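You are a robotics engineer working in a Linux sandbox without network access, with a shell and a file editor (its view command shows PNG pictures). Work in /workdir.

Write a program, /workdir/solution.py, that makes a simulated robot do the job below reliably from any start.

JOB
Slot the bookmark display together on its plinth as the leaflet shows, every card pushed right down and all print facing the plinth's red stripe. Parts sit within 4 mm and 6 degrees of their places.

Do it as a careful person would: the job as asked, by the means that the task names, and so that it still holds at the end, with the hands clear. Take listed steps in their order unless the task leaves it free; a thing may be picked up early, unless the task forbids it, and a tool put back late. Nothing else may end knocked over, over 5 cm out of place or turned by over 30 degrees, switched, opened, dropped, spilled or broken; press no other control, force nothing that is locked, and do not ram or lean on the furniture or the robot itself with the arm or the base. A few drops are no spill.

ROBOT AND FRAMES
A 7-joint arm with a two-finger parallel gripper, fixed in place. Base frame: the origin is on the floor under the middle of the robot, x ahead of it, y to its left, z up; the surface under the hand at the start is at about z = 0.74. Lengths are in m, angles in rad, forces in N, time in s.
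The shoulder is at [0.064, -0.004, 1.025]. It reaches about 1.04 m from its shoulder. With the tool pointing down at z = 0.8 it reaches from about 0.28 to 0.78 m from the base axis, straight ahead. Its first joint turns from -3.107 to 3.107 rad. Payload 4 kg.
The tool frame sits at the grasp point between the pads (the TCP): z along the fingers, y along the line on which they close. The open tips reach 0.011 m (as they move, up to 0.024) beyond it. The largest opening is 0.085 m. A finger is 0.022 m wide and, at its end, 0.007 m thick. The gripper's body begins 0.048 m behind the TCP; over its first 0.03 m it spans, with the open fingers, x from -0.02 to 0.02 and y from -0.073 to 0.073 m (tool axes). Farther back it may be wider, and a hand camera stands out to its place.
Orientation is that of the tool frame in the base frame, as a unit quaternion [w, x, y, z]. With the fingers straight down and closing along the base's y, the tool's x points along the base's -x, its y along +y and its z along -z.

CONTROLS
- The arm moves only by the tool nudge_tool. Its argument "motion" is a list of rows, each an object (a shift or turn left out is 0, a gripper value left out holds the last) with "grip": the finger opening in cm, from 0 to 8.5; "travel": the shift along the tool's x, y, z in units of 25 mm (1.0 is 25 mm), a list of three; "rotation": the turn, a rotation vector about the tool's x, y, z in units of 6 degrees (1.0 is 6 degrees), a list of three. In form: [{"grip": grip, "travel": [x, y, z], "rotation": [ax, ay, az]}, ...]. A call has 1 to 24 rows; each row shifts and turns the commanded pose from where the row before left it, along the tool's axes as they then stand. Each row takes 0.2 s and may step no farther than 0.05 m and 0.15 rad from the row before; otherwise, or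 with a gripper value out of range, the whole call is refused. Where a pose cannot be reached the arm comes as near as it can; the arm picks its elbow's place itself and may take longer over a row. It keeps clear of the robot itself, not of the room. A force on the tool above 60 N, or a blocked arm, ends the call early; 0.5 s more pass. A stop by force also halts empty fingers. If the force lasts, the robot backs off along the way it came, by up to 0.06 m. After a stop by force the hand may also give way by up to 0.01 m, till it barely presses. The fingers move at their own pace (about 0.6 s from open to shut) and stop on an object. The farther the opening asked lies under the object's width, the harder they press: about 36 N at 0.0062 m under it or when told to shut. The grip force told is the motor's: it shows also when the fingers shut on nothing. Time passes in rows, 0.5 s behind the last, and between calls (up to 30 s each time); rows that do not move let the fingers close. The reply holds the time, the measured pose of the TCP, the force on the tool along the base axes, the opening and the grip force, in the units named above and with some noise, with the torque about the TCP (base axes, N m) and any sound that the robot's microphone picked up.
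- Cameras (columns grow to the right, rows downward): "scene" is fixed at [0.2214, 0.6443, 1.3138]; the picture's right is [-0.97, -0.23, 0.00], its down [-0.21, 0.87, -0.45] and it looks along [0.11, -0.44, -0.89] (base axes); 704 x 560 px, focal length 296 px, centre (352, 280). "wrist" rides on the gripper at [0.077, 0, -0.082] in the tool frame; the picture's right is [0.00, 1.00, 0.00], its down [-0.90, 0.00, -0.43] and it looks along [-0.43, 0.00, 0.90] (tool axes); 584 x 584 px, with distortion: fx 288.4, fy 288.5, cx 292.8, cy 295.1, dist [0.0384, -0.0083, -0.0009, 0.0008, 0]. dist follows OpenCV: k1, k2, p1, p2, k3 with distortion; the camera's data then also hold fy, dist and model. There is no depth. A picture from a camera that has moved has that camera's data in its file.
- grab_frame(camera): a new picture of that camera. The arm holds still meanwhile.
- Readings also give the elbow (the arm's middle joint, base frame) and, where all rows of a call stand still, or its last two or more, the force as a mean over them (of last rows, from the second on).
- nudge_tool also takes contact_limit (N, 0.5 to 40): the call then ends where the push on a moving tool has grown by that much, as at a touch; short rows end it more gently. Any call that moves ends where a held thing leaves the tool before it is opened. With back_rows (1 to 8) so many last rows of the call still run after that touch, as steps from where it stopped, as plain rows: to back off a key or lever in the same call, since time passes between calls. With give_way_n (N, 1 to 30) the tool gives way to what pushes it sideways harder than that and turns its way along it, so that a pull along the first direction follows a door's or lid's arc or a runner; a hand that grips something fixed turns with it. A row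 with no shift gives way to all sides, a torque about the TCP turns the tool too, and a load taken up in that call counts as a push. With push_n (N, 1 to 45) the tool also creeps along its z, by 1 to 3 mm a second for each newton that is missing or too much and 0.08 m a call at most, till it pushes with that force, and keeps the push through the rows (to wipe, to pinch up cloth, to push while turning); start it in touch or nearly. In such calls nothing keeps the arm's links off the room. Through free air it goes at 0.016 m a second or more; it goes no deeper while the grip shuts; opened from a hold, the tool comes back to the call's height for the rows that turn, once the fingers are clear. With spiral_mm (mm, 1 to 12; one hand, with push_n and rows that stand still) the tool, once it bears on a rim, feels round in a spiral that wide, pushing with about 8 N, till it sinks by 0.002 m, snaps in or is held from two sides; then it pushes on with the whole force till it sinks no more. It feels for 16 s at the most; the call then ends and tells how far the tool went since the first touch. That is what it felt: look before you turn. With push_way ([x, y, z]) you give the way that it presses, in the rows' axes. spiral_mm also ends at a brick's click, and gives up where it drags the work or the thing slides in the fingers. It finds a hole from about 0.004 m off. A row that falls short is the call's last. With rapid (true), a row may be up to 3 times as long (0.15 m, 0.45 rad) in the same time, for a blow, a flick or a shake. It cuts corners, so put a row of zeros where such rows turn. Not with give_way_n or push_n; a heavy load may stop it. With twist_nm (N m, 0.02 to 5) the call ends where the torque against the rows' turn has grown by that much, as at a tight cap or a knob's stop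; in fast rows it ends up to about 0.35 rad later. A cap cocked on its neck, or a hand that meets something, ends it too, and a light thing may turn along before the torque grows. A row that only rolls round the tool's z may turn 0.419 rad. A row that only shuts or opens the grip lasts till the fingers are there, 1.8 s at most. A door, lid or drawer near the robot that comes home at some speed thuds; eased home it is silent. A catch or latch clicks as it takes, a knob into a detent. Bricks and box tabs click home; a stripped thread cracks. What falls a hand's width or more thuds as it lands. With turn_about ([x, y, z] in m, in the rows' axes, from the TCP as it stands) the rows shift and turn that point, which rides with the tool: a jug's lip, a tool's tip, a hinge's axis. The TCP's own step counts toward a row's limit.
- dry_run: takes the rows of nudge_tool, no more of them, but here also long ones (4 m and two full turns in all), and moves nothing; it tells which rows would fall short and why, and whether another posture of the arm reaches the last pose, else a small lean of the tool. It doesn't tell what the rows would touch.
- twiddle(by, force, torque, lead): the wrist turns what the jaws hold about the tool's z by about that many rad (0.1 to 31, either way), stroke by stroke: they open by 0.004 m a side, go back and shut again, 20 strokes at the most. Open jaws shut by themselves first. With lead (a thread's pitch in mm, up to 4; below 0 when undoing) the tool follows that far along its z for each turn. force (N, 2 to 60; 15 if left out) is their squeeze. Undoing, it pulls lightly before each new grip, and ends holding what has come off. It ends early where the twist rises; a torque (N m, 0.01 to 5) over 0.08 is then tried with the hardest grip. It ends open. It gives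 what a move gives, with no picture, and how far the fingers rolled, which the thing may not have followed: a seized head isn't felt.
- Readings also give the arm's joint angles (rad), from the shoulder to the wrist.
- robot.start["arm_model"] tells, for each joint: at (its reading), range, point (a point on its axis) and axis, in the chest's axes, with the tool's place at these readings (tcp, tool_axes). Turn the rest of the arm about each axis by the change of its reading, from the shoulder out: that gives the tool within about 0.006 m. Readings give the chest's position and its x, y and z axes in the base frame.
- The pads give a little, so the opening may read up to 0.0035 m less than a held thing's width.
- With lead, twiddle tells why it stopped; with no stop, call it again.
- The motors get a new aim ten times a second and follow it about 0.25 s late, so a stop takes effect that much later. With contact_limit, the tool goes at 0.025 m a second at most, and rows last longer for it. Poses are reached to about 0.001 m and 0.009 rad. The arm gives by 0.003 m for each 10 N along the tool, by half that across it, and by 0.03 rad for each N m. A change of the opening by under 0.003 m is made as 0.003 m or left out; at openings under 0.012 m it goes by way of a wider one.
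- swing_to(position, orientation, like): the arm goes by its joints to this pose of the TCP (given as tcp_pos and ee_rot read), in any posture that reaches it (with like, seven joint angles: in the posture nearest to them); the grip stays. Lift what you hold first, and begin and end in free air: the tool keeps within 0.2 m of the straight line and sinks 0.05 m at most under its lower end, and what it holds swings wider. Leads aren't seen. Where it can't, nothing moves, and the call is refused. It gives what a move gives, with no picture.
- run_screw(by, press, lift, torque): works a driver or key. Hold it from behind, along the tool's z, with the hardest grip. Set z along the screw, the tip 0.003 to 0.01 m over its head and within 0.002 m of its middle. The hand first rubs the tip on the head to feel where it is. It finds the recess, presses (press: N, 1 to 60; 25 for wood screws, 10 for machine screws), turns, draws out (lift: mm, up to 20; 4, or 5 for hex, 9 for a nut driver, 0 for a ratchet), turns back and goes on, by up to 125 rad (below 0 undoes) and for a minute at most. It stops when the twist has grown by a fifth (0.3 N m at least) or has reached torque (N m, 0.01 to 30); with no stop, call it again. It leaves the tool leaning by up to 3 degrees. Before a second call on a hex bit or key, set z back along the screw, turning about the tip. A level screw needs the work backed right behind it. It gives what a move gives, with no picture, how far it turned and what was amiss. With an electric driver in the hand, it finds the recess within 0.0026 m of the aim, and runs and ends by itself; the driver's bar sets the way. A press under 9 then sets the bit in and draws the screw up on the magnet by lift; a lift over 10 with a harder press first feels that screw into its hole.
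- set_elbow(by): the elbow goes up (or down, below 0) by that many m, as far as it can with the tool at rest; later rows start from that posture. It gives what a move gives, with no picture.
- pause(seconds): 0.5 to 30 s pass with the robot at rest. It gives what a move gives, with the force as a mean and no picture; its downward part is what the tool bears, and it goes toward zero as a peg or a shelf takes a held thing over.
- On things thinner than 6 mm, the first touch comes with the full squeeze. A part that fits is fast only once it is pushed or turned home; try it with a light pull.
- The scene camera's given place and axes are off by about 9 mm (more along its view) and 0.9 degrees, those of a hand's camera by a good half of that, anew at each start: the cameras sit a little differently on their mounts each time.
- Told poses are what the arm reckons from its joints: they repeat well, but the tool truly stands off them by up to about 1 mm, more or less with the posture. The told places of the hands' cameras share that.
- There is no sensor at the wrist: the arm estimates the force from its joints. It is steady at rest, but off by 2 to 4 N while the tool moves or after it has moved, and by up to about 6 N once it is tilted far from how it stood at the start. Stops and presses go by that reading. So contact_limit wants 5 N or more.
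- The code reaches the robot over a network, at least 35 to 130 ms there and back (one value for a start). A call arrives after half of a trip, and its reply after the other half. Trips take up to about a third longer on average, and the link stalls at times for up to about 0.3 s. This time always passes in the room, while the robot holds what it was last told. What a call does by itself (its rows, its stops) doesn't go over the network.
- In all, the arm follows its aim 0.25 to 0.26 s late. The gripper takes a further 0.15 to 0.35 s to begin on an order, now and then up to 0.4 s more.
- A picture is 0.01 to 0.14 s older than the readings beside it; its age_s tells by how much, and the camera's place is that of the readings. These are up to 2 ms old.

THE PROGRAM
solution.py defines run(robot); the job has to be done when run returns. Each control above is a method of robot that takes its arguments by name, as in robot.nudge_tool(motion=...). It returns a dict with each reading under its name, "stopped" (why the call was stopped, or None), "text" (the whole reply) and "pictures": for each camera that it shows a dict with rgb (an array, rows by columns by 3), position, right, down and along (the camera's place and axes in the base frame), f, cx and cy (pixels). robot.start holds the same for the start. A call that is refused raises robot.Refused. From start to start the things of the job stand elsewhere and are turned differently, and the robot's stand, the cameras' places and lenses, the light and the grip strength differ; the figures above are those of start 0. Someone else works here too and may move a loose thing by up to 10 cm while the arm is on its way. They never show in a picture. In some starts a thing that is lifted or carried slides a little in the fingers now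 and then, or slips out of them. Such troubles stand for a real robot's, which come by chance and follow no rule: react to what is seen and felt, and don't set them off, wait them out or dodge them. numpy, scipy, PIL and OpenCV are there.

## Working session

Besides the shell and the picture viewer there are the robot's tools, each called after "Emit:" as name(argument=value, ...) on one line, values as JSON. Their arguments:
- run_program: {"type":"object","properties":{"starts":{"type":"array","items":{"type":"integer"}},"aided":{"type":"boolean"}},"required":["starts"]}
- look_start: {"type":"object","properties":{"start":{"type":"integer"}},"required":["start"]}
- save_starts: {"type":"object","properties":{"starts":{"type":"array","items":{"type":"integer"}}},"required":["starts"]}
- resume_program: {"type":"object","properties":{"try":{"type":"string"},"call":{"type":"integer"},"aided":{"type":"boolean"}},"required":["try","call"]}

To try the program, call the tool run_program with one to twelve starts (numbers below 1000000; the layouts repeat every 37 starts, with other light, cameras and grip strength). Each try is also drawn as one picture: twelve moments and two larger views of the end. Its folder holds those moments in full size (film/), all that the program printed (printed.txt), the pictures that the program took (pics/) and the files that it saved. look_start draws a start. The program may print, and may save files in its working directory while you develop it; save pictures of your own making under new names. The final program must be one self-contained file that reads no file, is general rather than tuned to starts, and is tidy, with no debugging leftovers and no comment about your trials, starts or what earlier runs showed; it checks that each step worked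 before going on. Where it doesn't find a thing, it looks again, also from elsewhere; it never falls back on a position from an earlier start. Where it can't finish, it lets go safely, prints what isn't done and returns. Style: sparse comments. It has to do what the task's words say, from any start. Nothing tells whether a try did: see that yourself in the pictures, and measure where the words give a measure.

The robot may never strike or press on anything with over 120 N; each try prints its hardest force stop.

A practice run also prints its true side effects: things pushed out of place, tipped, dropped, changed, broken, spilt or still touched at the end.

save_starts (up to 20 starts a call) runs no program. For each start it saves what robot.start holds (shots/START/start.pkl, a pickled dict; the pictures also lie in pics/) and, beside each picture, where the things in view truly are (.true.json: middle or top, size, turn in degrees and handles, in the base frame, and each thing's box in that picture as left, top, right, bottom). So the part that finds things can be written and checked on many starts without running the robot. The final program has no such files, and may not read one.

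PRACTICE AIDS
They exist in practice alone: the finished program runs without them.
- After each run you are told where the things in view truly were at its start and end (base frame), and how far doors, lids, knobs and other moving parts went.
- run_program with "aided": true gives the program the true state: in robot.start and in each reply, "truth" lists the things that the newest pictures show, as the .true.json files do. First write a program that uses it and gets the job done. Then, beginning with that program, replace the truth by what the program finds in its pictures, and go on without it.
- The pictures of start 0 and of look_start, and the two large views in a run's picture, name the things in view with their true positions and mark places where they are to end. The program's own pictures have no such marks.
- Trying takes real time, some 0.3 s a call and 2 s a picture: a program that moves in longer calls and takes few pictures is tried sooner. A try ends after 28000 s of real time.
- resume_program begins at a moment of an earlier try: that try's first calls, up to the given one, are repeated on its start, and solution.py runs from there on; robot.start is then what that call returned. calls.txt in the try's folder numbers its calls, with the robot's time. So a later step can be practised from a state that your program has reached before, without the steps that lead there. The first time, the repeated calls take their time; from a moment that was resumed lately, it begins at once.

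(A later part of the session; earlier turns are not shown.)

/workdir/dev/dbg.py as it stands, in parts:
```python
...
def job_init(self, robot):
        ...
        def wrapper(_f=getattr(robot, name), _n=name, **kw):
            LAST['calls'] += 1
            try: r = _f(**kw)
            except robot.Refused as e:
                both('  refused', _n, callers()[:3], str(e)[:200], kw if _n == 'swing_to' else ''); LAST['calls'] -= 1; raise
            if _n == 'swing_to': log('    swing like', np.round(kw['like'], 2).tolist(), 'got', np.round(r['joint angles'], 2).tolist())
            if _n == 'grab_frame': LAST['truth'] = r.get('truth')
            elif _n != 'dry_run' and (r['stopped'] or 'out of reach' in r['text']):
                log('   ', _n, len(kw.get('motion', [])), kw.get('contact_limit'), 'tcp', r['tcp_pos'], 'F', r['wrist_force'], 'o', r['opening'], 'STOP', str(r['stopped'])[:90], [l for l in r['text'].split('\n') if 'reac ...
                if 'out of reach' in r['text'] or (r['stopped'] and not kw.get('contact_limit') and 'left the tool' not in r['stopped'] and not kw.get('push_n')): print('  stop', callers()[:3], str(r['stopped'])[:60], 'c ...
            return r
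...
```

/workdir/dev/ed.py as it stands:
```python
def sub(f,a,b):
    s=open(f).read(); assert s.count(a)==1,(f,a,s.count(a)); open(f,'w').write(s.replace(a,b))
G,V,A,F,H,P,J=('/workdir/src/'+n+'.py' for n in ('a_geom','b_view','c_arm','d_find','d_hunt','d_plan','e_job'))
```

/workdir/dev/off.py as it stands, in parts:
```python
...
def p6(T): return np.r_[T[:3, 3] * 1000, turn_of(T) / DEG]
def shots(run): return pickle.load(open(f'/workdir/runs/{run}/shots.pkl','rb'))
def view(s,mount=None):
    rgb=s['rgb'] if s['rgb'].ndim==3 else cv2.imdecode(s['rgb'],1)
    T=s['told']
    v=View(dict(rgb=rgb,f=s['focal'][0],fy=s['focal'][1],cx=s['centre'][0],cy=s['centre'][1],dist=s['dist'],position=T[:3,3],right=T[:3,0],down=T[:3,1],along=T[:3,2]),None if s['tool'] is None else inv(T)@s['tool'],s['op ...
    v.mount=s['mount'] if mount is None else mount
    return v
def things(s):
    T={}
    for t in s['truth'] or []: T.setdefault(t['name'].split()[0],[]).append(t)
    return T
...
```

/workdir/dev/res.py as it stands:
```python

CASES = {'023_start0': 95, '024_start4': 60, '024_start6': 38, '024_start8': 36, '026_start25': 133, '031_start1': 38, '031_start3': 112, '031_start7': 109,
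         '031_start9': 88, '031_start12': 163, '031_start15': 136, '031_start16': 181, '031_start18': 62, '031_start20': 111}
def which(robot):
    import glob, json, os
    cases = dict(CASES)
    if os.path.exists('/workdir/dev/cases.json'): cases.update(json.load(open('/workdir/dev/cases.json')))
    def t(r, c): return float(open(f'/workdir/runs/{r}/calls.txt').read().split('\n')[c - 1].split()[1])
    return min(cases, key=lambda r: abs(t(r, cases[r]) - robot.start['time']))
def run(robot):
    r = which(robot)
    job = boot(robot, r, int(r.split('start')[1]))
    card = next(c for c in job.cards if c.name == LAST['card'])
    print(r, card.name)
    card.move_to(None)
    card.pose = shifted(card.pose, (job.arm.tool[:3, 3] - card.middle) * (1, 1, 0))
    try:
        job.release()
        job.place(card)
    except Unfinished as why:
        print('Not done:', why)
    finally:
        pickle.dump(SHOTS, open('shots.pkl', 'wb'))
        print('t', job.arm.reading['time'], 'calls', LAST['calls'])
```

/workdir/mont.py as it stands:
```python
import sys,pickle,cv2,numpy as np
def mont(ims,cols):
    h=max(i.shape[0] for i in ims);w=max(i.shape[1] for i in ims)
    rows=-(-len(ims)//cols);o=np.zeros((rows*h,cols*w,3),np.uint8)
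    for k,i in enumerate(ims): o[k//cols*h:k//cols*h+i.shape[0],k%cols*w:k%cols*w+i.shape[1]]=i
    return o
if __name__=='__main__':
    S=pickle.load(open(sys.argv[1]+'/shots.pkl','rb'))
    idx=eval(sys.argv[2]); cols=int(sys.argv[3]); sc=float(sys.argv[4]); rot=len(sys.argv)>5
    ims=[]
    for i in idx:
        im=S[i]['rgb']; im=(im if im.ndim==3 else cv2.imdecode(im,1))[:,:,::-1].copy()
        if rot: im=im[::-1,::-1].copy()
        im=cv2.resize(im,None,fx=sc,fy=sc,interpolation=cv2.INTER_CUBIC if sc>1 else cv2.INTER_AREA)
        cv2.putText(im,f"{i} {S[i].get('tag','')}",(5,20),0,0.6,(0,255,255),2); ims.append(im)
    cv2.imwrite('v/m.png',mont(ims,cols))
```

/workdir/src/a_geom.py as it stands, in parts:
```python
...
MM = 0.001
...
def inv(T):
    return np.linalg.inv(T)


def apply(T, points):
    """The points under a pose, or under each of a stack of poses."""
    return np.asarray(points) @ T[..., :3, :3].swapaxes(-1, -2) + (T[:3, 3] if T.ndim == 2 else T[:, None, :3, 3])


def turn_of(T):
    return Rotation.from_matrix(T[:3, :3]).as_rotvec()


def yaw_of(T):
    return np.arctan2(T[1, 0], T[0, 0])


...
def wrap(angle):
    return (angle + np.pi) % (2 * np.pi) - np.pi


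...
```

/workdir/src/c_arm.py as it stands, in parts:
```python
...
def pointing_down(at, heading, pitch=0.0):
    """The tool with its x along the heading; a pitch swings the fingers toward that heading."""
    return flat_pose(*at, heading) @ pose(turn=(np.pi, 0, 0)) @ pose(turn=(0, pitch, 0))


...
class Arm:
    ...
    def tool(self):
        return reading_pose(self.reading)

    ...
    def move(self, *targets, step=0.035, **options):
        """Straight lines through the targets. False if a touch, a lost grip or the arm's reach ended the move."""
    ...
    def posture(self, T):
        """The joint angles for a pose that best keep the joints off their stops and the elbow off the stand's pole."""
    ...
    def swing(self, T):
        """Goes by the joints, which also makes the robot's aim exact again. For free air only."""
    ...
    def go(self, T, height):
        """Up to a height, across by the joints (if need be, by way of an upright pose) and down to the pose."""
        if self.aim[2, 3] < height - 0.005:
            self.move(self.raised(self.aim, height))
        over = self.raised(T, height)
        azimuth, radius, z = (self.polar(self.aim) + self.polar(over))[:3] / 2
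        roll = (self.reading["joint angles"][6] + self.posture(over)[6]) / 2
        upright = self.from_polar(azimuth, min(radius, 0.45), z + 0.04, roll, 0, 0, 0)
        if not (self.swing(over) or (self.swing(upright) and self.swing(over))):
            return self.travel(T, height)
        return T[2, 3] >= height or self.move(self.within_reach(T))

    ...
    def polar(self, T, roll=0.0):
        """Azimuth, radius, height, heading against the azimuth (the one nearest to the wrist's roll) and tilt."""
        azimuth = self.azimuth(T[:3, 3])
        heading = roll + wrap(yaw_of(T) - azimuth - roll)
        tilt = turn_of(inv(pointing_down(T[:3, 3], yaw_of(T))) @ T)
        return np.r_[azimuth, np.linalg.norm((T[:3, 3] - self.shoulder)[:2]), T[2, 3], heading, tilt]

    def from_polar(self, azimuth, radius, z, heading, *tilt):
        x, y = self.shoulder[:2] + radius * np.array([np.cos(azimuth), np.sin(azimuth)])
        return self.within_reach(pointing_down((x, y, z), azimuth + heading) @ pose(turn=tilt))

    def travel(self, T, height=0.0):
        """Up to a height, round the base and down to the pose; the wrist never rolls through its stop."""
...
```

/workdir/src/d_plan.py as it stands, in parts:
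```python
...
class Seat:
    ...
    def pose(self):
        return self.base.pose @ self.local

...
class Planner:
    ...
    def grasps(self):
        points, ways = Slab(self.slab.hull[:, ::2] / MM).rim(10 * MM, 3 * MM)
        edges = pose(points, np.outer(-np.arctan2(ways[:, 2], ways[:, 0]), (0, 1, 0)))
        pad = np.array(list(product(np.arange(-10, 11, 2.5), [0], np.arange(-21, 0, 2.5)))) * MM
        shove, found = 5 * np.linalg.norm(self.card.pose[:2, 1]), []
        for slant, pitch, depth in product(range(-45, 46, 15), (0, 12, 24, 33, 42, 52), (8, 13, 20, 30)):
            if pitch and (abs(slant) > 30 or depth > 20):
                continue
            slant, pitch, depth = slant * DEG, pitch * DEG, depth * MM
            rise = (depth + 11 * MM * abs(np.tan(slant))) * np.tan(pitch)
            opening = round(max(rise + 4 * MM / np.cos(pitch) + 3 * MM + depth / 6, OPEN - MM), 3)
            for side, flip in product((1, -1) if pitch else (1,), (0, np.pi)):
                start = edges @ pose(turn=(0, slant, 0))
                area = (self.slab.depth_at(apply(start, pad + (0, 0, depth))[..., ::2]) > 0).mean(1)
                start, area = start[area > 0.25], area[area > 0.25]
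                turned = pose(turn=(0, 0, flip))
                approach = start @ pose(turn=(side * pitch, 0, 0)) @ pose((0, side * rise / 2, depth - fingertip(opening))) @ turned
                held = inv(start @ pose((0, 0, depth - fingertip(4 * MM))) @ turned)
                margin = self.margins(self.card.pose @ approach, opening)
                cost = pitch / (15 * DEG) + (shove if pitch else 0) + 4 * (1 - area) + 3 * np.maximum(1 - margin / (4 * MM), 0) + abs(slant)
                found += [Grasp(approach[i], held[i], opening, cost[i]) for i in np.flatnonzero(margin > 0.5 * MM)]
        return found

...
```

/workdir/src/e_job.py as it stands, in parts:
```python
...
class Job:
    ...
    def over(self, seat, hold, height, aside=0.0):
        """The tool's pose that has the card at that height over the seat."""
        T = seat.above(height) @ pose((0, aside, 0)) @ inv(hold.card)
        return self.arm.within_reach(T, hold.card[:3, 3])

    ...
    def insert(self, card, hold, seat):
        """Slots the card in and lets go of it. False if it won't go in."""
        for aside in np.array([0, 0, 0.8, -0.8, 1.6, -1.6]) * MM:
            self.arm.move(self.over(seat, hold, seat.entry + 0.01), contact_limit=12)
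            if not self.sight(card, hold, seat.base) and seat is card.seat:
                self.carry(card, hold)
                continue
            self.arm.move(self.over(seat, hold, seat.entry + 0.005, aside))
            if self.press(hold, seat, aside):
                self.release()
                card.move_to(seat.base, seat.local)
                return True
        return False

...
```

Emit:
resume_program(try="031_start7", call=109, aided=true)

```text
start 7: the program ran to its end; ended at 340 s after 66 calls; force stops 0; side effects: none; picture: runs/040_start7/film.png
truly, at the start (base frame, m): display plinth middle [0.373, 0.488, 0.746], turned -13.0 degrees; yellow tier card middle [0.475, 0.285, 0.781], turned -70.0 degrees; orange tier card middle [0.52, 0.301, 0.793], turned -70.0 degrees; red tier card middle [0.566, 0.318, 0.804], turned -70.0 degrees; header card middle [0.611, 0.334, 0.818], turned -70.0 degrees; side card middle [0.222, 0.596, 0.809], turned -77.0 degrees; side card middle [0.198, 0.704, 0.809], turned -77.0 degrees; divider card middle [0.2, 0.648, 0.813], turned -77.0 degrees
truly, at the end (base frame, m): display plinth middle [0.373, 0.488, 0.746], turned -14.0 degrees; yellow tier card middle [0.362, 0.442, 0.787], turned -14.0 degrees; orange tier card middle [0.372, 0.48, 0.799], turned -14.0 degrees; red tier card middle [0.565, 0.317, 0.804], turned -71.0 degrees; header card middle [0.61, 0.333, 0.818], turned -70.0 degrees; side card middle [0.434, 0.474, 0.804], turned -14.0 degrees; side card middle [0.313, 0.503, 0.804], turned -14.0 degrees; divider card middle [0.2, 0.648, 0.813], turned -77.0 degrees; grooved card holder middle [0.543, 0.309, 0.753], turned -71.0 degrees; grooved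 card holder middle [0.21, 0.65, 0.753], turned 13.0 degrees; bookmark display leaflet middle [0.632, 0.57, 0.873], turned -43.0 degrees
031_start7 orange tier
  seek orange tier calls 2-17 40s base None true[-0.1 -0.5 -1.2] yaw 0.0 tilt 90/90
  plan cost 2.8 open 0.013 pitch 0 at [-94.    0.   50.8] askew 0 lean 75 8s
  refused swing_to ['stand', 'rescue', 'place'] it found no way there; nothing moved {'position': [0.5055087811184221, 0.20233982275696558, 1.081], 'orientation': [np.float64(-0.46926514002258696), np.float64(0.47102944663569174), np.float64(0.6701800743568167), np.float64(0.32981836925305974)], 'like': [-0.13012475389166153, 0.7144606248267552, -0.0, 1.3747414446537547, -1.0224289667368693, 1.7765475989045316, 2.2326999458750336]}
  stand orange tier calls 27-40 22s base 2 
  rescue orange tier calls 17-40 68s base 2 
t 339.9 calls 65
```

```bash
cd /workdir; cut -c1-170 runs/039_start18/log.txt | sed -n '/-- stand/,/insert ->/p' | grep -v "swing like\|refused" | head -70; cut -c1-170 runs/039_start18/log.txt | sed -n '/close_look<locate/,$p' | grep -v "swing like\|refused" | head -40; python - <<'E'
exec(open('/workdir/dev/off.py').read())
S=shots('039_start18')
for i,s in enumerate(S):
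    if 'insert' in s['tag'] and i<40:
        H=s['holders'][0]; v=view(s)
        t=min(things(s)['side'],key=lambda t:np.linalg.norm(t['centre']-v.tool[:3,3]))
        print(i,s['tag'],'tool',(inv(H)@v.tool)[:3,3]*1000,'aim',(inv(H)@s['aim'])[:3,3]*1000,'y',(inv(H)@v.tool)[:3,1]*57.3,'card',apply(inv(H),t['centre'])*1000,t['yaw'],t['tilt'] if 'tilt' in t else 0,round(np.degrees(yaw_of(H)),1), s['opening'])
E
```

```text
-- stand
[11] watch<sight<insert t=250.9 call=39
    fit groove 4 0.91 654 [-0.2  0.4 -0.7 -0.  -0.   0.1] 
  sight -> True
    nudge_tool 7 8 tcp [0.2498, 0.6145, 0.9079] F [-0.9, 0.3, 0.0] o 0.004 STOP stopped in row 3: the force on the tool changed by as much as was asked; the commanded pos
[12] watch<press<insert t=254.3 call=43
    gap 23.5 F [-1.7 -0.1  1.5]
[13] watch<press<insert t=273.3 call=47
    gap 22.0 F [-1.4  1.5  6.9]
    nudge_tool 7 8 tcp [0.2503, 0.6138, 0.9057] F [-0.2, 1.3, -0.7] o 0.004 STOP stopped in row 3: the force on the tool changed by as much as was asked; the commanded po
[14] watch<press<insert t=275.6 call=50
    gap 22.2 F [-0.1  1.4 -0.6]
  press -> False
[15] watch<sight<insert t=277.7 call=53
    fit groove 4 0.91 665 [ 0.9 -0.4 -0.6 -0.  -0.   0.3] 
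  sight -> True
    nudge_tool 7 8 tcp [0.2423, 0.6122, 0.8831] F [-0.3, -0.7, 0.5] o 0.004 STOP stopped in row 7: the force on the tool changed by as much as was asked; the commanded po
[16] watch<press<insert t=282.1 call=57
    gap 1.9 F [-0.1 -0.2  1.4]
  press -> True
  insert -> True
-- stand
[25] watch<sight<insert t=377.3 call=91
    fit groove 4 0.86 636 [-0.4 -0.1 -0.4 -0.   0.  -0.4] 
  sight -> True
    nudge_tool 7 8 tcp [0.2283, 0.6043, 0.8675] F [-0.7, 0.5, 1.0] o 0.004 STOP stopped in row 4: the force on the tool changed by as much as was asked; the commanded pos
[26] watch<press<insert t=380.9 call=95
    gap 24.3 F [-0.6  0.5  1.1]
    nudge_tool 3 None tcp [0.2226, 0.6, 0.8619] F [-0.1, 0.7, 0.3] o 0.004 STOP stopped in row 3: it sank and bears again, or is held from two sides; the commanded pose i
[27] watch<press<insert t=390.6 call=99
    gap 22.3 F [-0.1  0.1  0.2]
    nudge_tool 5 8 tcp [0.223, 0.6004, 0.8632] F [-0.7, -0.3, 4.1] o 0.004 STOP stopped in row 3: the force on the tool changed by as much as was asked; the commanded pos
[28] watch<press<insert t=392.8 call=102
    gap 21.2 F [1.1 1.1 4.4]
  press -> False
[29] watch<sight<insert t=395.3 call=105
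    fit groove 4 0.89 639 [ 0.  -1.1 -0.5 -0.   0.   0.2] 
  sight -> True
    nudge_tool 7 8 tcp [0.2304, 0.6041, 0.8658] F [0.3, 0.7, 0.6] o 0.004 STOP stopped in row 4: the force on the tool changed by as much as was asked; the commanded pos 
[30] watch<press<insert t=398.9 call=109
    gap 19.9 F [ 1.   0.8 -0.7]
    nudge_tool 3 None tcp [0.2285, 0.6007, 0.8455] F [0.1, 1.5, 1.5] o 0.004 STOP stopped in row 3: it sank and bears again, or is held from two sides; the commanded pose
[31] watch<press<insert t=417.4 call=113
    gap 2.2 F [0.  1.6 1.2]
  press -> True
  insert -> True
[32] close_look<locate<fetch t=439.9 call=120
    fit side 1 0.92 377 [ 5.9  2.1 -0.5 -0.2  0.   1.2] true[ 0.7 -0.1 -0. ] yaw -0.1 tilt 0/0
  locate -> True
[33] grab<fetch<place t=441.8 call=122
    fit side 1 0.84 213 [ 0.6  0.2  0.  -0.   0.   0.2] true[ 0.1 -0.2 -0.5] yaw -0.3 tilt 0/0
[34] grab<fetch<place t=446.4 call=125
  grab -> ok
[35] watch<lift<fetch t=447.9 call=127
    hold 0.98  [0.1 0.  0.9 0.6] true[0.3 0.  1.1] yaw -0.0 tilt 1/0
  lift -> True
[36] watch<sight<carry t=460.7 call=131
    hold 0.77  [ 0.2  0.2 -0.4  0. ] true[ 0.7  0.4 -0.4] yaw -0.1 tilt 1/1
    fit plinth 3 0.94 758 [-0.3 -0.5 -0.5  0.  -0.  -0.1] true[0.8 0.7 0.5] yaw 0.3 tilt 0/0
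  sight -> True
  carry -> True
[37] watch<sight<insert t=469.2 call=134
    hold 0.71  [ 0.7  0.2 -1.2  0.1] true[-0.6 -0.3 -0.9] yaw 0.1 tilt 0/0
    fit plinth 3 0.89 448 [ 0.1  0.2 -0.6  0.  -0.  -0. ] true[0.7 0.5 0.6] yaw 0.3 tilt 0/0
  sight -> True
    nudge_tool 5 15 tcp [0.3997, 0.5139, 0.8339] F [-0.7, 0.7, 0.9] o 0.004 STOP stopped in row 4: the force on the tool changed by as much as was asked; the commanded po
[38] watch<press<insert t=473.2 call=138
    hold 0.70  [ 0.4  0.1 -0.7  0.2] true[-0.1 -0.3 -1.2] yaw 0.1 tilt 0/0
    gap 11.7 F [-0.6  0.8  0.4]
    nudge_tool 3 None tcp [0.3956, 0.5109, 0.8228] F [0.3, 0.8, 0.9] o 0.004 STOP stopped in row 3: it sank and bears again, or is held from two sides; the commanded pose
[39] watch<press<insert t=482.9 call=142
    hold 0.75  [ 0.1  0.3 -0.9  0.2] true[ 0.2 -0.1 -1. ] yaw 0.3 tilt 0/0
    gap 0.6 F [0.3 0.8 0.5]
  press -> True
  insert -> True
  fetch -> None
[40] close_look<seated<place t=493.6 call=149
    fit plinth 4 0.88 1099 [ 4.4 -0.5 -0.7  0.   0.  -0.2] true[-0.7 -0.   0.7] yaw 0.6 tilt 0/0
    fit side 1 0.90 378 [-0.2  0.2 -2.4 -0.2  0.1  0.2] true[-0.6 -0.4  1.9] yaw 0.4 tilt 0/0
    gap -2.3 F [-0.7  0.5  0.3]
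  seated -> True
  place -> None
11 watch<sight<insert tool [ 11.72 -55.23 170.9 ] aim [ 11.61 -55.   170.98] y [ 0.08 57.3   0.07] card [  9.47 -55.89  97.  ] 112.0 83 23.2 0.004
12 watch<press<insert tool [  9.54 -53.83 162.26] aim [ 10.32 -55.   161.64] y [ 0.08 57.3  -0.15] card [  9.96 -55.4   88.  ] 112.0 85 23.2 0.004
13 watch<press<insert tool [ 12.33 -57.02 161.14] aim [ 11.98 -57.03 160.8 ] y [ 0.5  57.3   0.09] card [ 12.32 -57.5   88.  ] 112.0 85 23.2 0.004
14 watch<press<insert tool [  9.72 -54.75 159.78] aim [ 11.33 -56.92 158.95] y [ 0.47 57.29  0.62] card [ 12.19 -55.27  87.  ] 112.0 87 23.2 0.004
15 watch<sight<insert tool [ 10.04 -53.25 172.23] aim [ 11.61 -55.   170.98] y [-0.06 57.3   0.51] card [ 10.75 -53.56  99.  ] 112.0 86 23.2 0.004
16 watch<press<insert tool [  0.7  -52.46 137.37] aim [  2.78 -55.   136.42] y [-0.24 57.3   0.41] card [  6.45 -52.93  64.  ] 113.0 90 23.5 0.004
25 watch<sight<insert tool [-17.05 -55.5  135.52] aim [-16.71 -55.   135.68] y [  0.   -57.3    0.01] card [ -6.98 -55.64  99.  ] 113.0 5 23.0 0.004
26 watch<press<insert tool [-14.46 -55.09 121.55] aim [-14.64 -55.   121.45] y [ -0.09 -57.3   -0.16] card [ -4.95 -55.01  85.  ] 113.0 2 22.7 0.004
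27 watch<press<insert tool [-21.69 -56.65 116.01] aim [-21.33 -56.83 115.9 ] y [ -0.26 -57.3   -0.01] card [-11.11 -56.77  80.  ] 112.0 5 22.7 0.004
28 watch<press<insert tool [-20.92 -56.39 116.85] aim [-21.75 -56.89 116.66] y [ -0.22 -57.3   -0.38] card [-11.11 -56.77  81.  ] 112.0 4 22.7 0.004
29 watch<sight<insert tool [-15.51 -54.47 135.18] aim [-16.71 -55.   135.68] y [ -0.12 -57.3   -0.19] card [ -6.8  -54.23  99.  ] 113.0 2 22.7 0.004
30 watch<press<insert tool [-13.08 -54.66 119.68] aim [-14.19 -55.   119.47] y [  0.19 -57.3   -0.52] card [ -5.53 -54.77  83.  ] 113.0 0 22.9 0.004
31 watch<press<insert tool [-15.99 -57.28  99.28] aim [-15.81 -57.27  99.5 ] y [  1.29 -57.29  -0.23] card [ -7.62 -57.15  63.  ] 114.0 0 22.9 0.004
37 watch<sight<insert tool [ 107.43 -203.39   96.33] aim [ 106.71 -204.19   97.67] y [-55.58 -13.91  -0.29] card [ 105.31 -195.96   78.  ] -143.0 0 22.9 0.004
38 watch<press<insert tool [ 108.26 -203.53   88.16] aim [ 106.59 -203.98   87.9 ] y [-55.58 -13.93  -0.26] card [ 106.23 -196.35   69.  ] -143.0 0 22.9 0.004
39 watch<press<insert tool [ 103.38 -204.84   76.79] aim [ 103.24 -204.96   76.8 ] y [-55.64 -13.7    0.41] card [ 101.38 -197.56   58.  ] -143.0 0 22.9 0.004
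```

```bash
cd /workdir && python - <<'E'
exec(open('/workdir/dev/off.py').read())
rows=[]
for r in sorted(glob.glob('/workdir/runs/02[56]_*'))+sorted(glob.glob('/workdir/runs/033_*')):
    S=shots(r.split('/')[-1])
    for a,b,c in zip(S,S[1:],S[2:]):
        if a['tag'].startswith('watch<sight<carry') and b['tag'].startswith('watch<sight<insert'):
            rows.append(np.r_[p6(inv(a['aim'])@a['tool']),p6(inv(b['aim'])@b['tool']),p6(inv(c['aim'])@c['tool'])])
R=np.array(rows); print(len(R)); print('std carry',R[:,:6].std(0),'\nstd insert',R[:,6:12].std(0),'\nstd diff',(R[:,6:12]-R[:,:6]).std(0),'\nmax',np.abs(R[:,6:12]).max(0))
E
grep -c feel runs/02[56]*/printed.txt | awk -F: '{s+=$2;n++} END {print s" feels in "n" runs"}'
```

```text
193
std carry [0.42 0.37 0.4  0.13 0.14 0.15] 
std insert [0.37 0.42 0.43 0.13 0.16 0.17] 
std diff [0.46 0.46 0.5  0.1  0.16 0.17] 
max [0.92 1.29 1.61 0.38 0.39 0.38]
9 feels in 24 runs
```

```bash
cd /workdir && python - <<'E'
exec(open('/workdir/dev/ed.py').read())
sub(A,'''        """Up to a height, across by the joints (if need be, by way of an upright pose) and down to the pose."""
''','''        """Up to a height, across by the joints (if need be, by way of upright poses) and down to the pose."""
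''')
sub(A,'''        azimuth, radius, z = (self.polar(self.aim) + self.polar(over))[:3] / 2
        roll = (self.reading["joint angles"][6] + self.posture(over)[6]) / 2
        upright = self.from_polar(azimuth, min(radius, 0.45), z + 0.04, roll, 0, 0, 0)
        if not (self.swing(over) or (self.swing(upright) and self.swing(over))):
            return self.travel(T, height)
''','''        if not self.swing(over):
            here, there = self.polar(self.aim), self.polar(over)
            for stop, tilt in ((here, 0.5), (here, 0), (there, 0), (there, 0.5)):
                self.swing(self.from_polar(stop[0], min(stop[1], 0.45 + 0.2 * tilt), *stop[2:4], *tilt * stop[4:]))
            if not self.swing(over):
                return self.travel(T, height)
''')
sub(A,'''        heading = roll + wrap(yaw_of(T) - azimuth - roll)
        tilt = turn_of(inv(pointing_down(T[:3, 3], yaw_of(T))) @ T)
        return np.r_[azimuth, np.linalg.norm((T[:3, 3] - self.shoulder)[:2]), T[2, 3], heading, tilt]
''','''        heading = np.arctan2(T[1, 0] + T[0, 1], T[0, 0] - T[1, 1])
        tilt = turn_of(inv(pointing_down(T[:3, 3], heading)) @ T)
        radius = np.linalg.norm((T[:3, 3] - self.shoulder)[:2])
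        return np.r_[azimuth, radius, T[2, 3], roll + wrap(heading - azimuth - roll), tilt]
''')
sub(J,'''        for aside in np.array([0, 0, 0.8, -0.8, 1.6, -1.6]) * MM:
''','''        for again, aside in enumerate(np.array([0, 0, 0.8, -0.8, 1.6, -1.6]) * MM):
''')
sub(J,'''                continue
            self.arm.move(self.over(seat, hold, seat.entry + 0.005, aside))
''','''                continue
            if again:
                self.arm.aim = self.arm.tool
            self.arm.move(self.over(seat, hold, seat.entry + 0.005, aside))
''')
E
sed -i "s/both('  refused', _n, callers()\[:3\], str(e)\[:200\], kw if _n == 'swing_to' else '')/both('  refused', _n, callers()[:2], str(e)[:40] if _n == 'swing_to' else str(e)[:200]); log(kw)/" dev/dbg.py; ./mk dev/xlib.py dev/res.py
```

```text
(no output)
```

Emit:
resume_program(try="031_start9", call=88, aided=true)

```text
start 9: the program ran to its end; ended at 831 s after 188 calls; force stops 0; side effects: none; picture: runs/041_start9/film.png
truly, at the start (base frame, m): display plinth middle [0.312, 0.345, 0.746], turned 61.0 degrees; yellow tier card middle [0.475, 0.216, 0.781], turned -42.0 degrees; orange tier card middle [0.507, 0.252, 0.793], turned -42.0 degrees; red tier card middle [0.538, 0.287, 0.804], turned -42.0 degrees; header card middle [0.57, 0.323, 0.818], turned -42.0 degrees; side card middle [0.25, 0.563, 0.809], turned -18.0 degrees; side card middle [0.146, 0.598, 0.809], turned -18.0 degrees; divider card middle [0.195, 0.571, 0.813], turned -18.0 degrees; grooved card holder middle [0.523, 0.269, 0.753], turned -42.0 degrees; bookmark display leaflet middle [0.562, 0.561, 0.873], turned -49.0 degrees
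truly, at the end (base frame, m): display plinth middle [0.311, 0.344, 0.746], turned 60.0 degrees; yellow tier card middle [0.25, 0.564, 0.824], turned 161.0 degrees; orange tier card middle [0.506, 0.251, 0.793], turned -43.0 degrees; red tier card middle [0.539, 0.286, 0.804], turned -43.0 degrees; header card middle [0.571, 0.322, 0.818], turned -43.0 degrees; side card middle [0.341, 0.398, 0.804], turned 60.0 degrees; side card middle [0.281, 0.293, 0.804], turned 60.0 degrees; divider card middle [0.194, 0.572, 0.813], turned -19.0 degrees; bookmark display leaflet middle [0.562, 0.561, 0.873], turned -49.0 degrees; grooved card holder middle [0.197, 0.581, 0.753], turned 71.0 degrees
031_start9 yellow tier
  seek yellow tier calls 2-23 68s base None true[0.4 0.3 0.7] yaw 0.6 tilt 66/66
  plan cost 4.4 open 0.013 pitch 0 at [-34.3   0.   85. ] askew 90 lean 75 40s
  stand yellow tier calls 34-46 18s base None 
  rescue yellow tier calls 23-46 67s base None 
  seek yellow tier calls 46-68 74s base None true[-1.3 -0.4  0.3] yaw 12.7 tilt 90/90
  plan cost 0.0 open 0.013 pitch 0 at [-72.6   0.   50.2] askew 90 lean 0 27s
  stand yellow tier calls 79-91 25s base None 
  rescue yellow tier calls 68-91 72s base None 
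  seek yellow tier calls 91-125 142s base None true[-1.5 -0.1 -0.5] yaw -21.1 tilt 90/90
  plan cost 0.0 open 0.013 pitch 0 at [-72.6   0.   50.2] askew 90 lean 0 10s
  stand yellow tier calls 136-148 13s base None 
  rescue yellow tier calls 125-148 64s base None 
  seek yellow tier calls 148-188 176s base None true[ 77.5 -90.4 165. ] yaw 28.4 tilt 96/90
Not done: the yellow tier fell and was not found
t 830.8 calls 188
```

Emit:
resume_program(try="031_start12", call=163, aided=true)

```text
start 12: the program ran to its end; ended at 492 s after 88 calls; force stops 0; side effects: none; picture: runs/042_start12/film.png
truly, at the start (base frame, m): display plinth middle [0.411, 0.418, 0.746], turned -148.0 degrees; yellow tier card middle [0.576, 0.221, 0.781], turned -24.0 degrees; orange tier card middle [0.596, 0.265, 0.793], turned -24.0 degrees; red tier card middle [0.616, 0.309, 0.804], turned -24.0 degrees; header card middle [0.636, 0.352, 0.818], turned -24.0 degrees; side card middle [0.279, 0.501, 0.809], turned -57.0 degrees; side card middle [0.219, 0.593, 0.809], turned -57.0 degrees; divider card middle [0.241, 0.542, 0.813], turned -57.0 degrees; grooved card holder middle [0.606, 0.287, 0.753], turned -24.0 degrees
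truly, at the end (base frame, m): display plinth middle [0.412, 0.419, 0.746], turned -148.0 degrees; yellow tier card middle [0.387, 0.46, 0.787], turned -148.0 degrees; orange tier card middle [0.408, 0.427, 0.799], turned -148.0 degrees; red tier card middle [0.428, 0.395, 0.81], turned -148.0 degrees; header card middle [0.636, 0.353, 0.818], turned -24.0 degrees; side card middle [0.36, 0.386, 0.804], turned -148.0 degrees; side card middle [0.465, 0.453, 0.804], turned -148.0 degrees; divider card middle [0.407, 0.428, 0.819], turned -148.0 degrees; grooved card holder middle [0.25, 0.548, 0.753], turned 33.0 degrees; grooved card holder middle [0.606, 0.287, 0.753], turned -24.0 degrees; bookmark display leaflet middle [0.637, 0.662, 0.873], turned -53.0 degrees
031_start12 divider
  seek divider calls 2-23 70s base None true[-0.5 -0.6 -0.7] yaw 178.1 tilt 109/109
  plan cost 7.5 open 0.023 pitch 42 at [-63.1 -15.7  89. ] askew 0 lean 63 7s
  feel divider
  no press divider call 51
  feel divider
  stand divider calls 34-64 50s base 1 
  rescue divider calls 23-64 95s base 1 
t 491.8 calls 88
```

Emit:
resume_program(try="031_start16", call=181, aided=true)

```text
start 16: the program ran to its end; ended at 588 s after 118 calls; force stops 0; side effects: none; picture: runs/043_start16/film.png
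truly, at the start (base frame, m): display plinth middle [0.427, 0.398, 0.746], turned -34.0 degrees; yellow tier card middle [0.498, 0.204, 0.781], turned -66.0 degrees; orange tier card middle [0.542, 0.223, 0.793], turned -66.0 degrees; red tier card middle [0.586, 0.242, 0.804], turned -66.0 degrees; header card middle [0.63, 0.262, 0.818], turned -66.0 degrees; side card middle [0.261, 0.555, 0.809], turned -35.0 degrees; side card middle [0.171, 0.618, 0.809], turned -35.0 degrees; divider card middle [0.211, 0.578, 0.813], turned -35.0 degrees; grooved card holder middle [0.564, 0.233, 0.753], turned -66.0 degrees; bookmark display leaflet middle [0.623, 0.513, 0.873], turned -47.0 degrees
truly, at the end (base frame, m): display plinth middle [0.426, 0.398, 0.746], turned -34.0 degrees; yellow tier card middle [0.4, 0.358, 0.787], turned -34.0 degrees; orange tier card middle [0.421, 0.391, 0.799], turned -34.0 degrees; red tier card middle [0.442, 0.422, 0.81], turned -34.0 degrees; header card middle [0.454, 0.439, 0.88], turned -34.0 degrees; side card middle [0.478, 0.364, 0.804], turned -34.0 degrees; side card middle [0.375, 0.433, 0.804], turned -34.0 degrees; divider card middle [0.42, 0.39, 0.819], turned -34.0 degrees; bookmark display leaflet middle [0.624, 0.514, 0.873], turned -47.0 degrees; grooved card holder middle [0.563, 0.231, 0.753], turned -66.0 degrees; grooved card holder middle [0.217, 0.588, 0.753], turned 54.0 degrees
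031_start16 header
  seek header calls 2-23 74s base None true[0.1 0.  0.3] yaw 0.7 tilt 62/62
  plan cost 5.2 open 0.024 pitch 33 at [78.  -7.7 38.9] askew 90 lean 0 24s
  refused swing_to ['stand', 'rescue'] it found no way there; nothing moved
  stand header calls 34-50 24s base None 
  rescue header calls 23-50 82s base None 
  seek header calls 50-66 35s base None true[0.9 0.1 0.9] yaw -31.0 tilt 90/90
  plan cost 0.3 open 0.013 pitch 0 at [ 67.9   0.  128.9] askew 0 lean 46 10s
  feel header
  stand header calls 76-92 27s base 1 
  rescue header calls 66-92 72s base 1 
t 588.0 calls 117
```

Emit:
resume_program(try="031_start15", call=136, aided=true)

```text
start 15: the program ran to its end; ended at 660 s after 150 calls; force stops 0; side effects: none; picture: runs/044_start15/film.png
truly, at the start (base frame, m): display plinth middle [0.459, 0.368, 0.746], turned -122.0 degrees; yellow tier card middle [0.515, 0.101, 0.781], turned -27.0 degrees; orange tier card middle [0.537, 0.144, 0.793], turned -27.0 degrees; red tier card middle [0.559, 0.186, 0.804], turned -27.0 degrees; header card middle [0.58, 0.229, 0.818], turned -27.0 degrees; side card middle [0.357, 0.537, 0.809], turned -36.0 degrees; side card middle [0.268, 0.601, 0.809], turned -36.0 degrees; divider card middle [0.307, 0.561, 0.813], turned -36.0 degrees; grooved card holder middle [0.548, 0.165, 0.753], turned -27.0 degrees; bookmark display leaflet middle [0.65, 0.551, 0.873], turned -52.0 degrees; grooved card holder middle [0.313, 0.569, 0.753], turned 54.0 degrees
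truly, at the end (base frame, m): display plinth middle [0.46, 0.368, 0.746], turned -121.0 degrees; yellow tier card middle [0.419, 0.393, 0.787], turned -121.0 degrees; orange tier card middle [0.452, 0.373, 0.799], turned -121.0 degrees; red tier card middle [0.485, 0.353, 0.81], turned -121.0 degrees; header card middle [0.581, 0.227, 0.818], turned -26.0 degrees; side card middle [0.428, 0.315, 0.804], turned -121.0 degrees; side card middle [0.492, 0.421, 0.804], turned -121.0 degrees; divider card middle [0.307, 0.561, 0.813], turned -35.0 degrees; grooved card holder middle [0.313, 0.569, 0.753], turned 55.0 degrees; bookmark display leaflet middle [0.65, 0.551, 0.873], turned -52.0 degrees; grooved card holder middle [0.55, 0.162, 0.753], turned -26.0 degrees
031_start15 red tier
  seek red tier calls 2-23 68s base None true[-0.8  0.1 -0. ] yaw -0.1 tilt 89/90
  plan cost 2.7 open 0.022 pitch -24 at [-49.2   7.1 116.4] askew 0 lean 30 3s
  refused swing_to ['stand', 'rescue'] it found no way there; nothing moved
  refused swing_to ['stand', 'rescue'] it found no way there; nothing moved
  refused swing_to ['stand', 'rescue'] it found no way there; nothing moved
  refused swing_to ['stand', 'rescue'] it found no way there; nothing moved
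  refused swing_to ['stand', 'rescue'] it found no way there; nothing moved
  refused swing_to ['stand', 'rescue'] it found no way there; nothing moved
  stop ['stand', 'rescue', 'place'] None call 36
  stand red tier calls 34-39 16s base None 
  rescue red tier calls 23-39 56s base None 
  seek red tier calls 39-55 46s base None true[0.  0.8 0.5] yaw -0.1 tilt 76/75
  plan cost 0.3 open 0.013 pitch 0 at [-68.6   0.  109.8] askew 0 lean 15 4s
  refused swing_to ['stand', 'rescue'] it found no way there; nothing moved
  refused swing_to ['stand', 'rescue'] it found no way there; nothing moved
  refused swing_to ['stand', 'rescue'] it found no way there; nothing moved
  refused swing_to ['stand', 'rescue'] it found no way there; nothing moved
  refused swing_to ['stand', 'rescue'] it found no way there; nothing moved
  stop ['stand', 'rescue', 'place'] None call 68
  stand red tier calls 65-71 19s base None 
  rescue red tier calls 55-71 70s base None 
  seek red tier calls 71-87 44s base None true[-0.5  1.1 -0.2] yaw 0.1 tilt 57/57
  plan cost 0.3 open 0.013 pitch 0 at [-58.6   0.  109.8] askew 0 lean 15 4s
  refused swing_to ['stand', 'rescue'] it found no way there; nothing moved
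  stand red tier calls 97-113 35s base 1 
  rescue red tier calls 87-113 82s base 1 
t 659.8 calls 138
```

Emit:
resume_program(try="031_start20", call=111, aided=true)

```text
start 20: the program ran to its end; ended at 253 s after 20 calls; force stops 0; side effects: none; picture: runs/045_start20/film.png
truly, at the start (base frame, m): display plinth middle [0.298, 0.393, 0.746], turned -43.0 degrees; yellow tier card middle [0.463, 0.213, 0.781], turned -52.0 degrees; orange tier card middle [0.501, 0.242, 0.793], turned -52.0 degrees; red tier card middle [0.539, 0.272, 0.804], turned -52.0 degrees; header card middle [0.577, 0.301, 0.818], turned -52.0 degrees; side card middle [0.163, 0.443, 0.809], turned -45.0 degrees; side card middle [0.086, 0.521, 0.809], turned -45.0 degrees; divider card middle [0.118, 0.475, 0.813], turned -45.0 degrees; grooved card holder middle [0.125, 0.482, 0.753], turned 45.0 degrees; grooved card holder middle [0.52, 0.257, 0.753], turned -52.0 degrees; bookmark display leaflet middle [0.496, 0.662, 0.873], turned -56.0 degrees
truly, at the end (base frame, m): display plinth middle [0.297, 0.39, 0.746], turned -43.0 degrees; yellow tier card middle [0.264, 0.355, 0.787], turned -43.0 degrees; orange tier card middle [0.291, 0.384, 0.799], turned -43.0 degrees; red tier card middle [0.54, 0.272, 0.804], turned -52.0 degrees; header card middle [0.578, 0.301, 0.818], turned -52.0 degrees; side card middle [0.342, 0.347, 0.804], turned -43.0 degrees; side card middle [0.252, 0.433, 0.804], turned -43.0 degrees; divider card middle [0.118, 0.474, 0.813], turned -46.0 degrees; grooved card holder middle [0.125, 0.481, 0.753], turned 44.0 degrees; grooved card holder middle [0.521, 0.257, 0.753], turned -52.0 degrees; bookmark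 display leaflet middle [0.496, 0.662, 0.873], turned -56.0 degrees
031_start20 orange tier
  seek orange tier calls 2-17 33s base 0 true[-0.5 -0.1  0.5] yaw 0.5 tilt 0/0
t 253.2 calls 20
```

```bash
cd /workdir && cut -c1-330 runs/044_start15/log.txt | sed -n '/plan cost/,/-- seek/p' | sed 's/np.float64//g' | python -c "
import sys,re
for l in sys.stdin: print(re.sub(r'(\d\.\d{3})\d+',r'\1',l.rstrip())[:260])" | head -40;  grep -n "fit yellow\|-- " runs/041_start9/log.txt | sed -n '22,75p' | cut -c1-120
```

```text
  plan cost 2.7 open 0.022 pitch -24 at [-49.2   7.1 116.4] askew 0 lean 30 3s
    swing like [-0.52, 0.34, -0.0, 2.15, -1.1, 1.38, -2.2] got [-0.49, 0.34, 0.03, 2.16, -1.1, 1.4, -2.19]
[10] rescue<place t=336.1 call=28
    fit red 1 0.86 147 [-0.4  0.2  0.1  0.3 -0.2 -0.1] true[-0.2  0.2 -0.1] yaw 0.0 tilt 90/90
-- stand
  refused swing_to ['stand', 'rescue'] it found no way there; nothing moved
{'position': [0.391, 0.584, 1.081], 'orientation': [(-0.099), (0.867), (0.446), (0.192)], 'like': [1.079, 0.573, -0.0, 1.051, 0.061, 1.084, -0.1
  refused swing_to ['stand', 'rescue'] it found no way there; nothing moved
{'position': [0.429, 0.170, 1.081], 'orientation': [(0.034), (0.117), (0.951), (0.280)], 'like': [-1.155, 0.353, -1.542, 1.830, -0.146, 0.977
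  refused swing_to ['stand', 'rescue'] it found no way there; nothing moved
{'position': [0.429, 0.170, 1.081], 'orientation': [(7.482e-18), (0.122), (0.992), (6.077e-17)], 'like': [0.432, 0.228, -0.0, 1.483, -9.637e-17, 1.429
  refused swing_to ['stand', 'rescue'] it found no way there; nothing moved
{'position': [0.282, 0.391, 1.081], 'orientation': [(5.443e-17), (0.889), (0.457), (2.803e-17)], 'like': [1.054, 0.332, -0.0, 1.341, 1.224e-16, 1.467
  refused swing_to ['stand', 'rescue'] it found no way there; nothing moved
{'position': [0.331, 0.478, 1.081], 'orientation': [(-0.049), (0.883), (0.455), (0.096)], 'like': [1.068, 0.416, -0.0, 1.239, 0.026, 1.269, -0.122
  refused swing_to ['stand', 'rescue'] it found no way there; nothing moved
{'position': [0.391, 0.584, 1.081], 'orientation': [(-0.099), (0.867), (0.446), (0.192)], 'like': [1.079, 0.573, -0.0, 1.051, 0.061, 1.084, -0.1
    nudge_tool 24 None tcp [0.455, 0.277, 1.081] F [-1.1, 1.2, -1.3] o 0.004 STOP None ['joint angles: [0.091, 0.944, -0.71, 0.716, -0.175, 2.051, -2.864]', 'out of reach, approached as far as the arm can: row 13 (row 13: joint 6 at its end (1 is at the should
    nudge_tool 10 6 tcp [0.454, 0.278, 0.903] F [-1.9, 2.5, 1.8] o 0.004 STOP stopped in row 6: the force on the tool changed by as much as was asked; the commanded pos
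-- seek
  plan cost 0.3 open 0.013 pitch 0 at [-68.6   0.  109.8] askew 0 lean 15 4s
    swing like [-0.16, 0.73, -0.0, 1.68, -1.11, 1.7, -2.03] got [-0.16, 0.73, 0.01, 1.69, -1.11, 1.7, -2.03]
[18] rescue<place t=452.0 call=59
    fit red 1 0.92 128 [ 0.2  0.1  0.  -0.5 -0.  -0. ] true[-0.1  0.3  0.5] yaw -0.1 tilt 75/75
-- stand
  refused swing_to ['stand', 'rescue'] it found no way there; nothing moved
{'position': [0.323, 0.489, 1.081], 'orientation': [(0.077), (-0.455), (0.885), (0.039)], 'like': [0.601, 0.595, -0.958, 1.155, 0.560, 1.456
    swing like [0.64, 0.41, 0.66, 1.53, -0.9, 1.55, -2.51] got [0.62, 0.39, 0.63, 1.55, -0.87, 1.54, -2.52]
  refused swing_to ['stand', 'rescue'] it found no way there; nothing moved
{'position': [0.427, 0.260, 1.081], 'orientation': [(-1.434e-17), (-0.234), (0.972), (5.952e-17)], 'like': [-0.043, 0.507, -1.122, 1.341, 0.453, 1.5
  refused swing_to ['stand', 'rescue'] it found no way there; nothing moved
{'position': [0.273, 0.396, 1.081], 'orientation': [(-2.801e-17), (-0.457), (0.889), (5.444e-17)], 'like': [0.415, 0.507, -1.122, 1.341, 0.453, 1.5
  refused swing_to ['stand', 'rescue'] it found no way there; nothing moved
{'position': [0.321, 0.484, 1.081], 'orientation': [(0.038), (-0.457), (0.888), (0.019)], 'like': [0.660, 0.632, -0.901, 1.054, 0.522, 1.571
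  refused swing_to ['stand', 'rescue'] it found no way there; nothing moved
{'position': [0.323, 0.489, 1.081], 'orientation': [(0.077), (-0.455), (0.885), (0.039)], 'like': [0.601, 0.595, -0.958, 1.155, 0.560, 1.456
    nudge_tool 24 None tcp [0.431, 0.313, 1.081] F [0.0, 1.2, -0.8] o 0.004 STOP None ['joint angles: [0.3, 0.862, -0.682, 0.693, 0.047, 2.054, -2.267]', 'out of reach, approached as far as the arm can: row 14 (row 14: joint 6 at its end (1 is at the shoulder)
    nudge_tool 10 6 tcp [0.431, 0.313, 0.905] F [-0.5, -0.5, -0.1] o 0.004 STOP stopped in row 6: the force on the tool changed by as much as was asked; the commanded pos
-- seek
  plan cost 0.3 open 0.013 pitch 0 at [-58.6   0.  109.8] askew 0 lean 15 4s
82:    fit yellow 1 0.16 1378 [-5.5 -0.2 -2.6  5.6  1.8 -0.2] true[ -25.2 -154.3   54.7] yaw 168.2 tilt 6/90
89:    fit yellow 1 0.05 1551 [  0.3  -8.  -10.7  -9.2  -5.7   4.1] true[19.1 64.5 66.5] yaw 12.4 tilt 126/90
90:    fit yellow 1 0.18 1524 [ 0.6  3.4  0.4 -1.8  1.5 -0.9] true[39.7 33.7  7.1] yaw -134.2 tilt 67/90
91:    fit yellow 1 0.72 1256 [ 2.6  2.  -0.4  1.5 -0.6 -1.1] true[-1.3 -0.4  0.3] yaw 12.7 tilt 90/90
92:    fit yellow 1 0.18 1527 [ 6.8  3.5 -2.6 -1.4  2.2 -1.1] true[20.2 37.4 20. ] yaw -126.3 tilt 60/90
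93:    fit yellow 1 0.71 1256 [-0.1  0.  -0.   0.3 -0.1 -0.1] true[-1.3 -0.4  0.3] yaw 12.9 tilt 90/90
94:-- rescue
98:    fit yellow 1 0.90 179 [-0.  -0.4  0.2 -0.1  0.2  0.2] true[-1.4 -0.   0.1] yaw 5.2 tilt 90/90
99:-- stand
109:-- seek
133:    fit yellow 1 0.67 613 [-6.9  4.   2.3 -4.9  3.9 -4.7] true[201.   90.9  38.2] yaw 119.6 tilt 89/90
134:    fit yellow 1 0.69 621 [-5.7  7.5  0.9 -0.5  3.  -3.9] true[187.5 103.   40.4] yaw 118.9 tilt 88/90
135:    fit yellow 1 0.43 126 [-6.  -1.5 -3.2  2.   0.   5.3] true[  67.3 -117.9  147.5] yaw -149.5 tilt 106/90
136:    fit yellow 1 0.62 318 [-0.3 -3.4 -2.3  8.6  3.1 13.6] true[ 170.1 -114.  -121.7] yaw 120.1 tilt 93/90
137:    fit yellow 1 0.65 1134 [ 2.  -0.7  7.1  0.2  0.2 -0.5] true[-2.1  0.3 -0.1] yaw 25.4 tilt 90/90
138:    fit yellow 1 0.14 1401 [ 1.1 -3.6  0.6  3.1 -2.  -0.3] true[167.5 218.6  19.4] yaw -79.0 tilt 4/90
145:    fit yellow 1 0.61 1242 [ 5.8  1.5 -0.9  0.3  0.4 -1.1] true[-1.3 -0.  -0.4] yaw -1.3 tilt 90/90
146:    fit yellow 1 0.27 1626 [ 0.3 -0.2  0.7  0.4  3.   0.9] true[-0.8 -8.6 23. ] yaw 75.3 tilt 110/90
147:    fit yellow 1 0.41 1301 [-5.1 -5.1 -4.6 -2.4  2.1 -2.5] true[ 2.4  0.4 -7.4] yaw -99.3 tilt 82/90
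148:    fit yellow 1 0.36 1348 [ 2.5 -0.8 -4.5 -1.2  2.2 -2.1] true[ -9.5  -6.2 -16.8] yaw -106.4 tilt 76/90
149:    fit yellow 1 0.63 1239 [-0.5  0.2  0.3 -0.2 -0.2  0. ] true[-1.5 -0.  -0.4] yaw 1.7 tilt 90/90
156:    fit yellow 1 0.70 610 [-3.2  2.5 -0.4 -1.4  1.3 -0. ] true[203.7  88.3  37. ] yaw 119.6 tilt 89/90
157:    fit yellow 1 0.67 615 [-4.   5.6 -0.5  0.1  1.2 -1.1] true[189.  101.2  41.2] yaw 118.7 tilt 88/90
158:    fit yellow 1 0.37 397 [-5.  -4.6  5.8  1.6  5.7  9.3] true[ 190.2  -39.3 -149.1] yaw 115.9 tilt 108/90
159:    fit yellow 1 0.61 344 [  1.2   7.9  -1.8  -4.9   2.8 -12.9] true[169.3 128.2  58.4] yaw 121.3 tilt 96/90
160:    fit yellow 1 0.62 1260 [ 0.3  0.1  0.1 -0.1  0.   0. ] true[-1.8 -0.2 -0.5] yaw 2.0 tilt 90/90
167:    fit yellow 1 0.54 1364 [ 1.4  0.5 -1.9 -0.6 -0.2  0.2] true[ 7.6  0.1 -0.2] yaw 132.3 tilt 90/90
168:    fit yellow 1 0.34 1466 [ 3.7 -1.9  3.8  2.1  2.6  1.8] true[ 1.1 -6.4 19.1] yaw 74.6 tilt 104/90
169:    fit yellow 1 0.37 1318 [-4.  -3.9 -4.6  1.  -0.2 -2.1] true[  1.6   0.9 -13. ] yaw -96.2 tilt 77/90
170:    fit yellow 1 0.44 1262 [ 2.  -0.5 -4.4  0.7 -1.1 -2.4] true[-1.5 -0.8 -6.5] yaw -93.1 tilt 81/90
171:    fit yellow 1 0.64 1266 [-0.2  0.   0.   0.1 -0.2  0. ] true[-1.5 -0.1 -0.5] yaw -21.1 tilt 90/90
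172:-- rescue
176:    fit yellow 1 0.86 185 [ 0.1  0.5 -0.   0.2 -0.2  0.6] true[-1.5 -0.5 -0.5] yaw -115.2 tilt 90/90
177:-- stand
187:-- seek
211:    fit yellow 1 0.76 263 [-1.3  5.2  1.7  1.1  0.5  2.1] true[ 71.6 -80.7 177.8] yaw 30.0 tilt 88/90
212:    fit yellow 1 0.69 244 [-6.2 -2.2  0.1  3.   2.7  0.7] true[156.9 142.3  21.9] yaw -62.8 tilt 96/90
213:    fit yellow 1 0.65 321 [-1.4 -4.4  0.3 10.9  3.  14.5] true[ 170.4 -118.3 -122.1] yaw -60.1 tilt 93/90
214:    fit yellow 1 0.63 632 [-6.5  5.   2.9 -3.2  4.3 -2.3] true[192.1 103.4  37. ] yaw -61.0 tilt 88/90
215:    fit yellow 1 0.67 1206 [ 1.4 -1.1  1.4 -0.4 -0.  -0.4] true[-1.4 -0.5 -0.2] yaw 179.5 tilt 90/90
216:    fit yellow 1 0.17 1297 [-4.7 -1.5 -1.8  4.6 -4.5  0.2] true[171.9 214.3   9.1] yaw 100.6 tilt 6/90
223:    fit yellow 1 0.53 1424 [ 3.9  1.7  1.7 -3.  -1.   1. ] true[12.2 -0.6 -0.1] yaw 134.8 tilt 90/90
224:    fit yellow 1 0.60 1255 [ 1.2  2.9 -1.1  0.3  1.9  0.2] true[-1.1 -0.5 -0.1] yaw -69.8 tilt 90/90
225:    fit yellow 1 0.37 1494 [-1.6 -1.2  4.   1.2  2.8  1.9] true[-0.4 -6.6 20. ] yaw -105.4 tilt 106/90
226:    fit yellow 1 0.28 1638 [ 3.1 -0.5  2.7 -0.1  3.8  0.8] true[ 2.6 -9.  24.3] yaw -105.4 tilt 111/90
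227:    fit yellow 1 0.63 1253 [ 0.4  0.1  0.   0.1 -0.   0.2] true[-1.8 -0.5 -0.2] yaw 172.8 tilt 90/90
234:    fit yellow 1 0.94 79 [-5.3  4.3 -2.7 -1.4 -0.7  3. ] true[  72.2 -114.6  158. ] yaw 29.5 tilt 102/90
235:    fit yellow 1 0.37 471 [-1.1 -2.8  7.   0.6  2.2  6.9] true[ 173.1  -26.1 -167.5] yaw -69.7 tilt 115/90
236:    fit yellow 1 0.64 245 [0.6 5.2 3.1 9.6 3.5 3.5] true[ 158.5 -124.2 -125.3] yaw -59.2 tilt 95/90
237:    fit yellow 1 0.72 608 [-4.7  0.6  0.6 -1.9  2.6  0.9] true[204.7  93.   31.2] yaw -60.4 tilt 91/90
238:    fit yellow 1 0.56 1257 [-0.7 -0.1 -0.1 -0.1  0.3  0.1] true[-1.3 -0.4 -0.2] yaw -110.7 tilt 90/90
245:    fit yellow 1 0.93 29 [-0.7  0.  -0.  -0.1 -1.4  0. ] true[ 77.5 -90.4 165. ] yaw 28.4 tilt 96/90
246:    fit yellow 1 0.52 205 [ 0.3 -5.9 -6.8 -4.1 -0.  -6.1] true[170.6 142.6  40.2] yaw -57.3 tilt 100/90
247:    fit yellow 1 0.36 245 [ 2.7 -1.9 -0.6  0.3 -1.3  8.2] true[ 157.1  -81.5 -156.3] yaw -65.0 tilt 107/90
```

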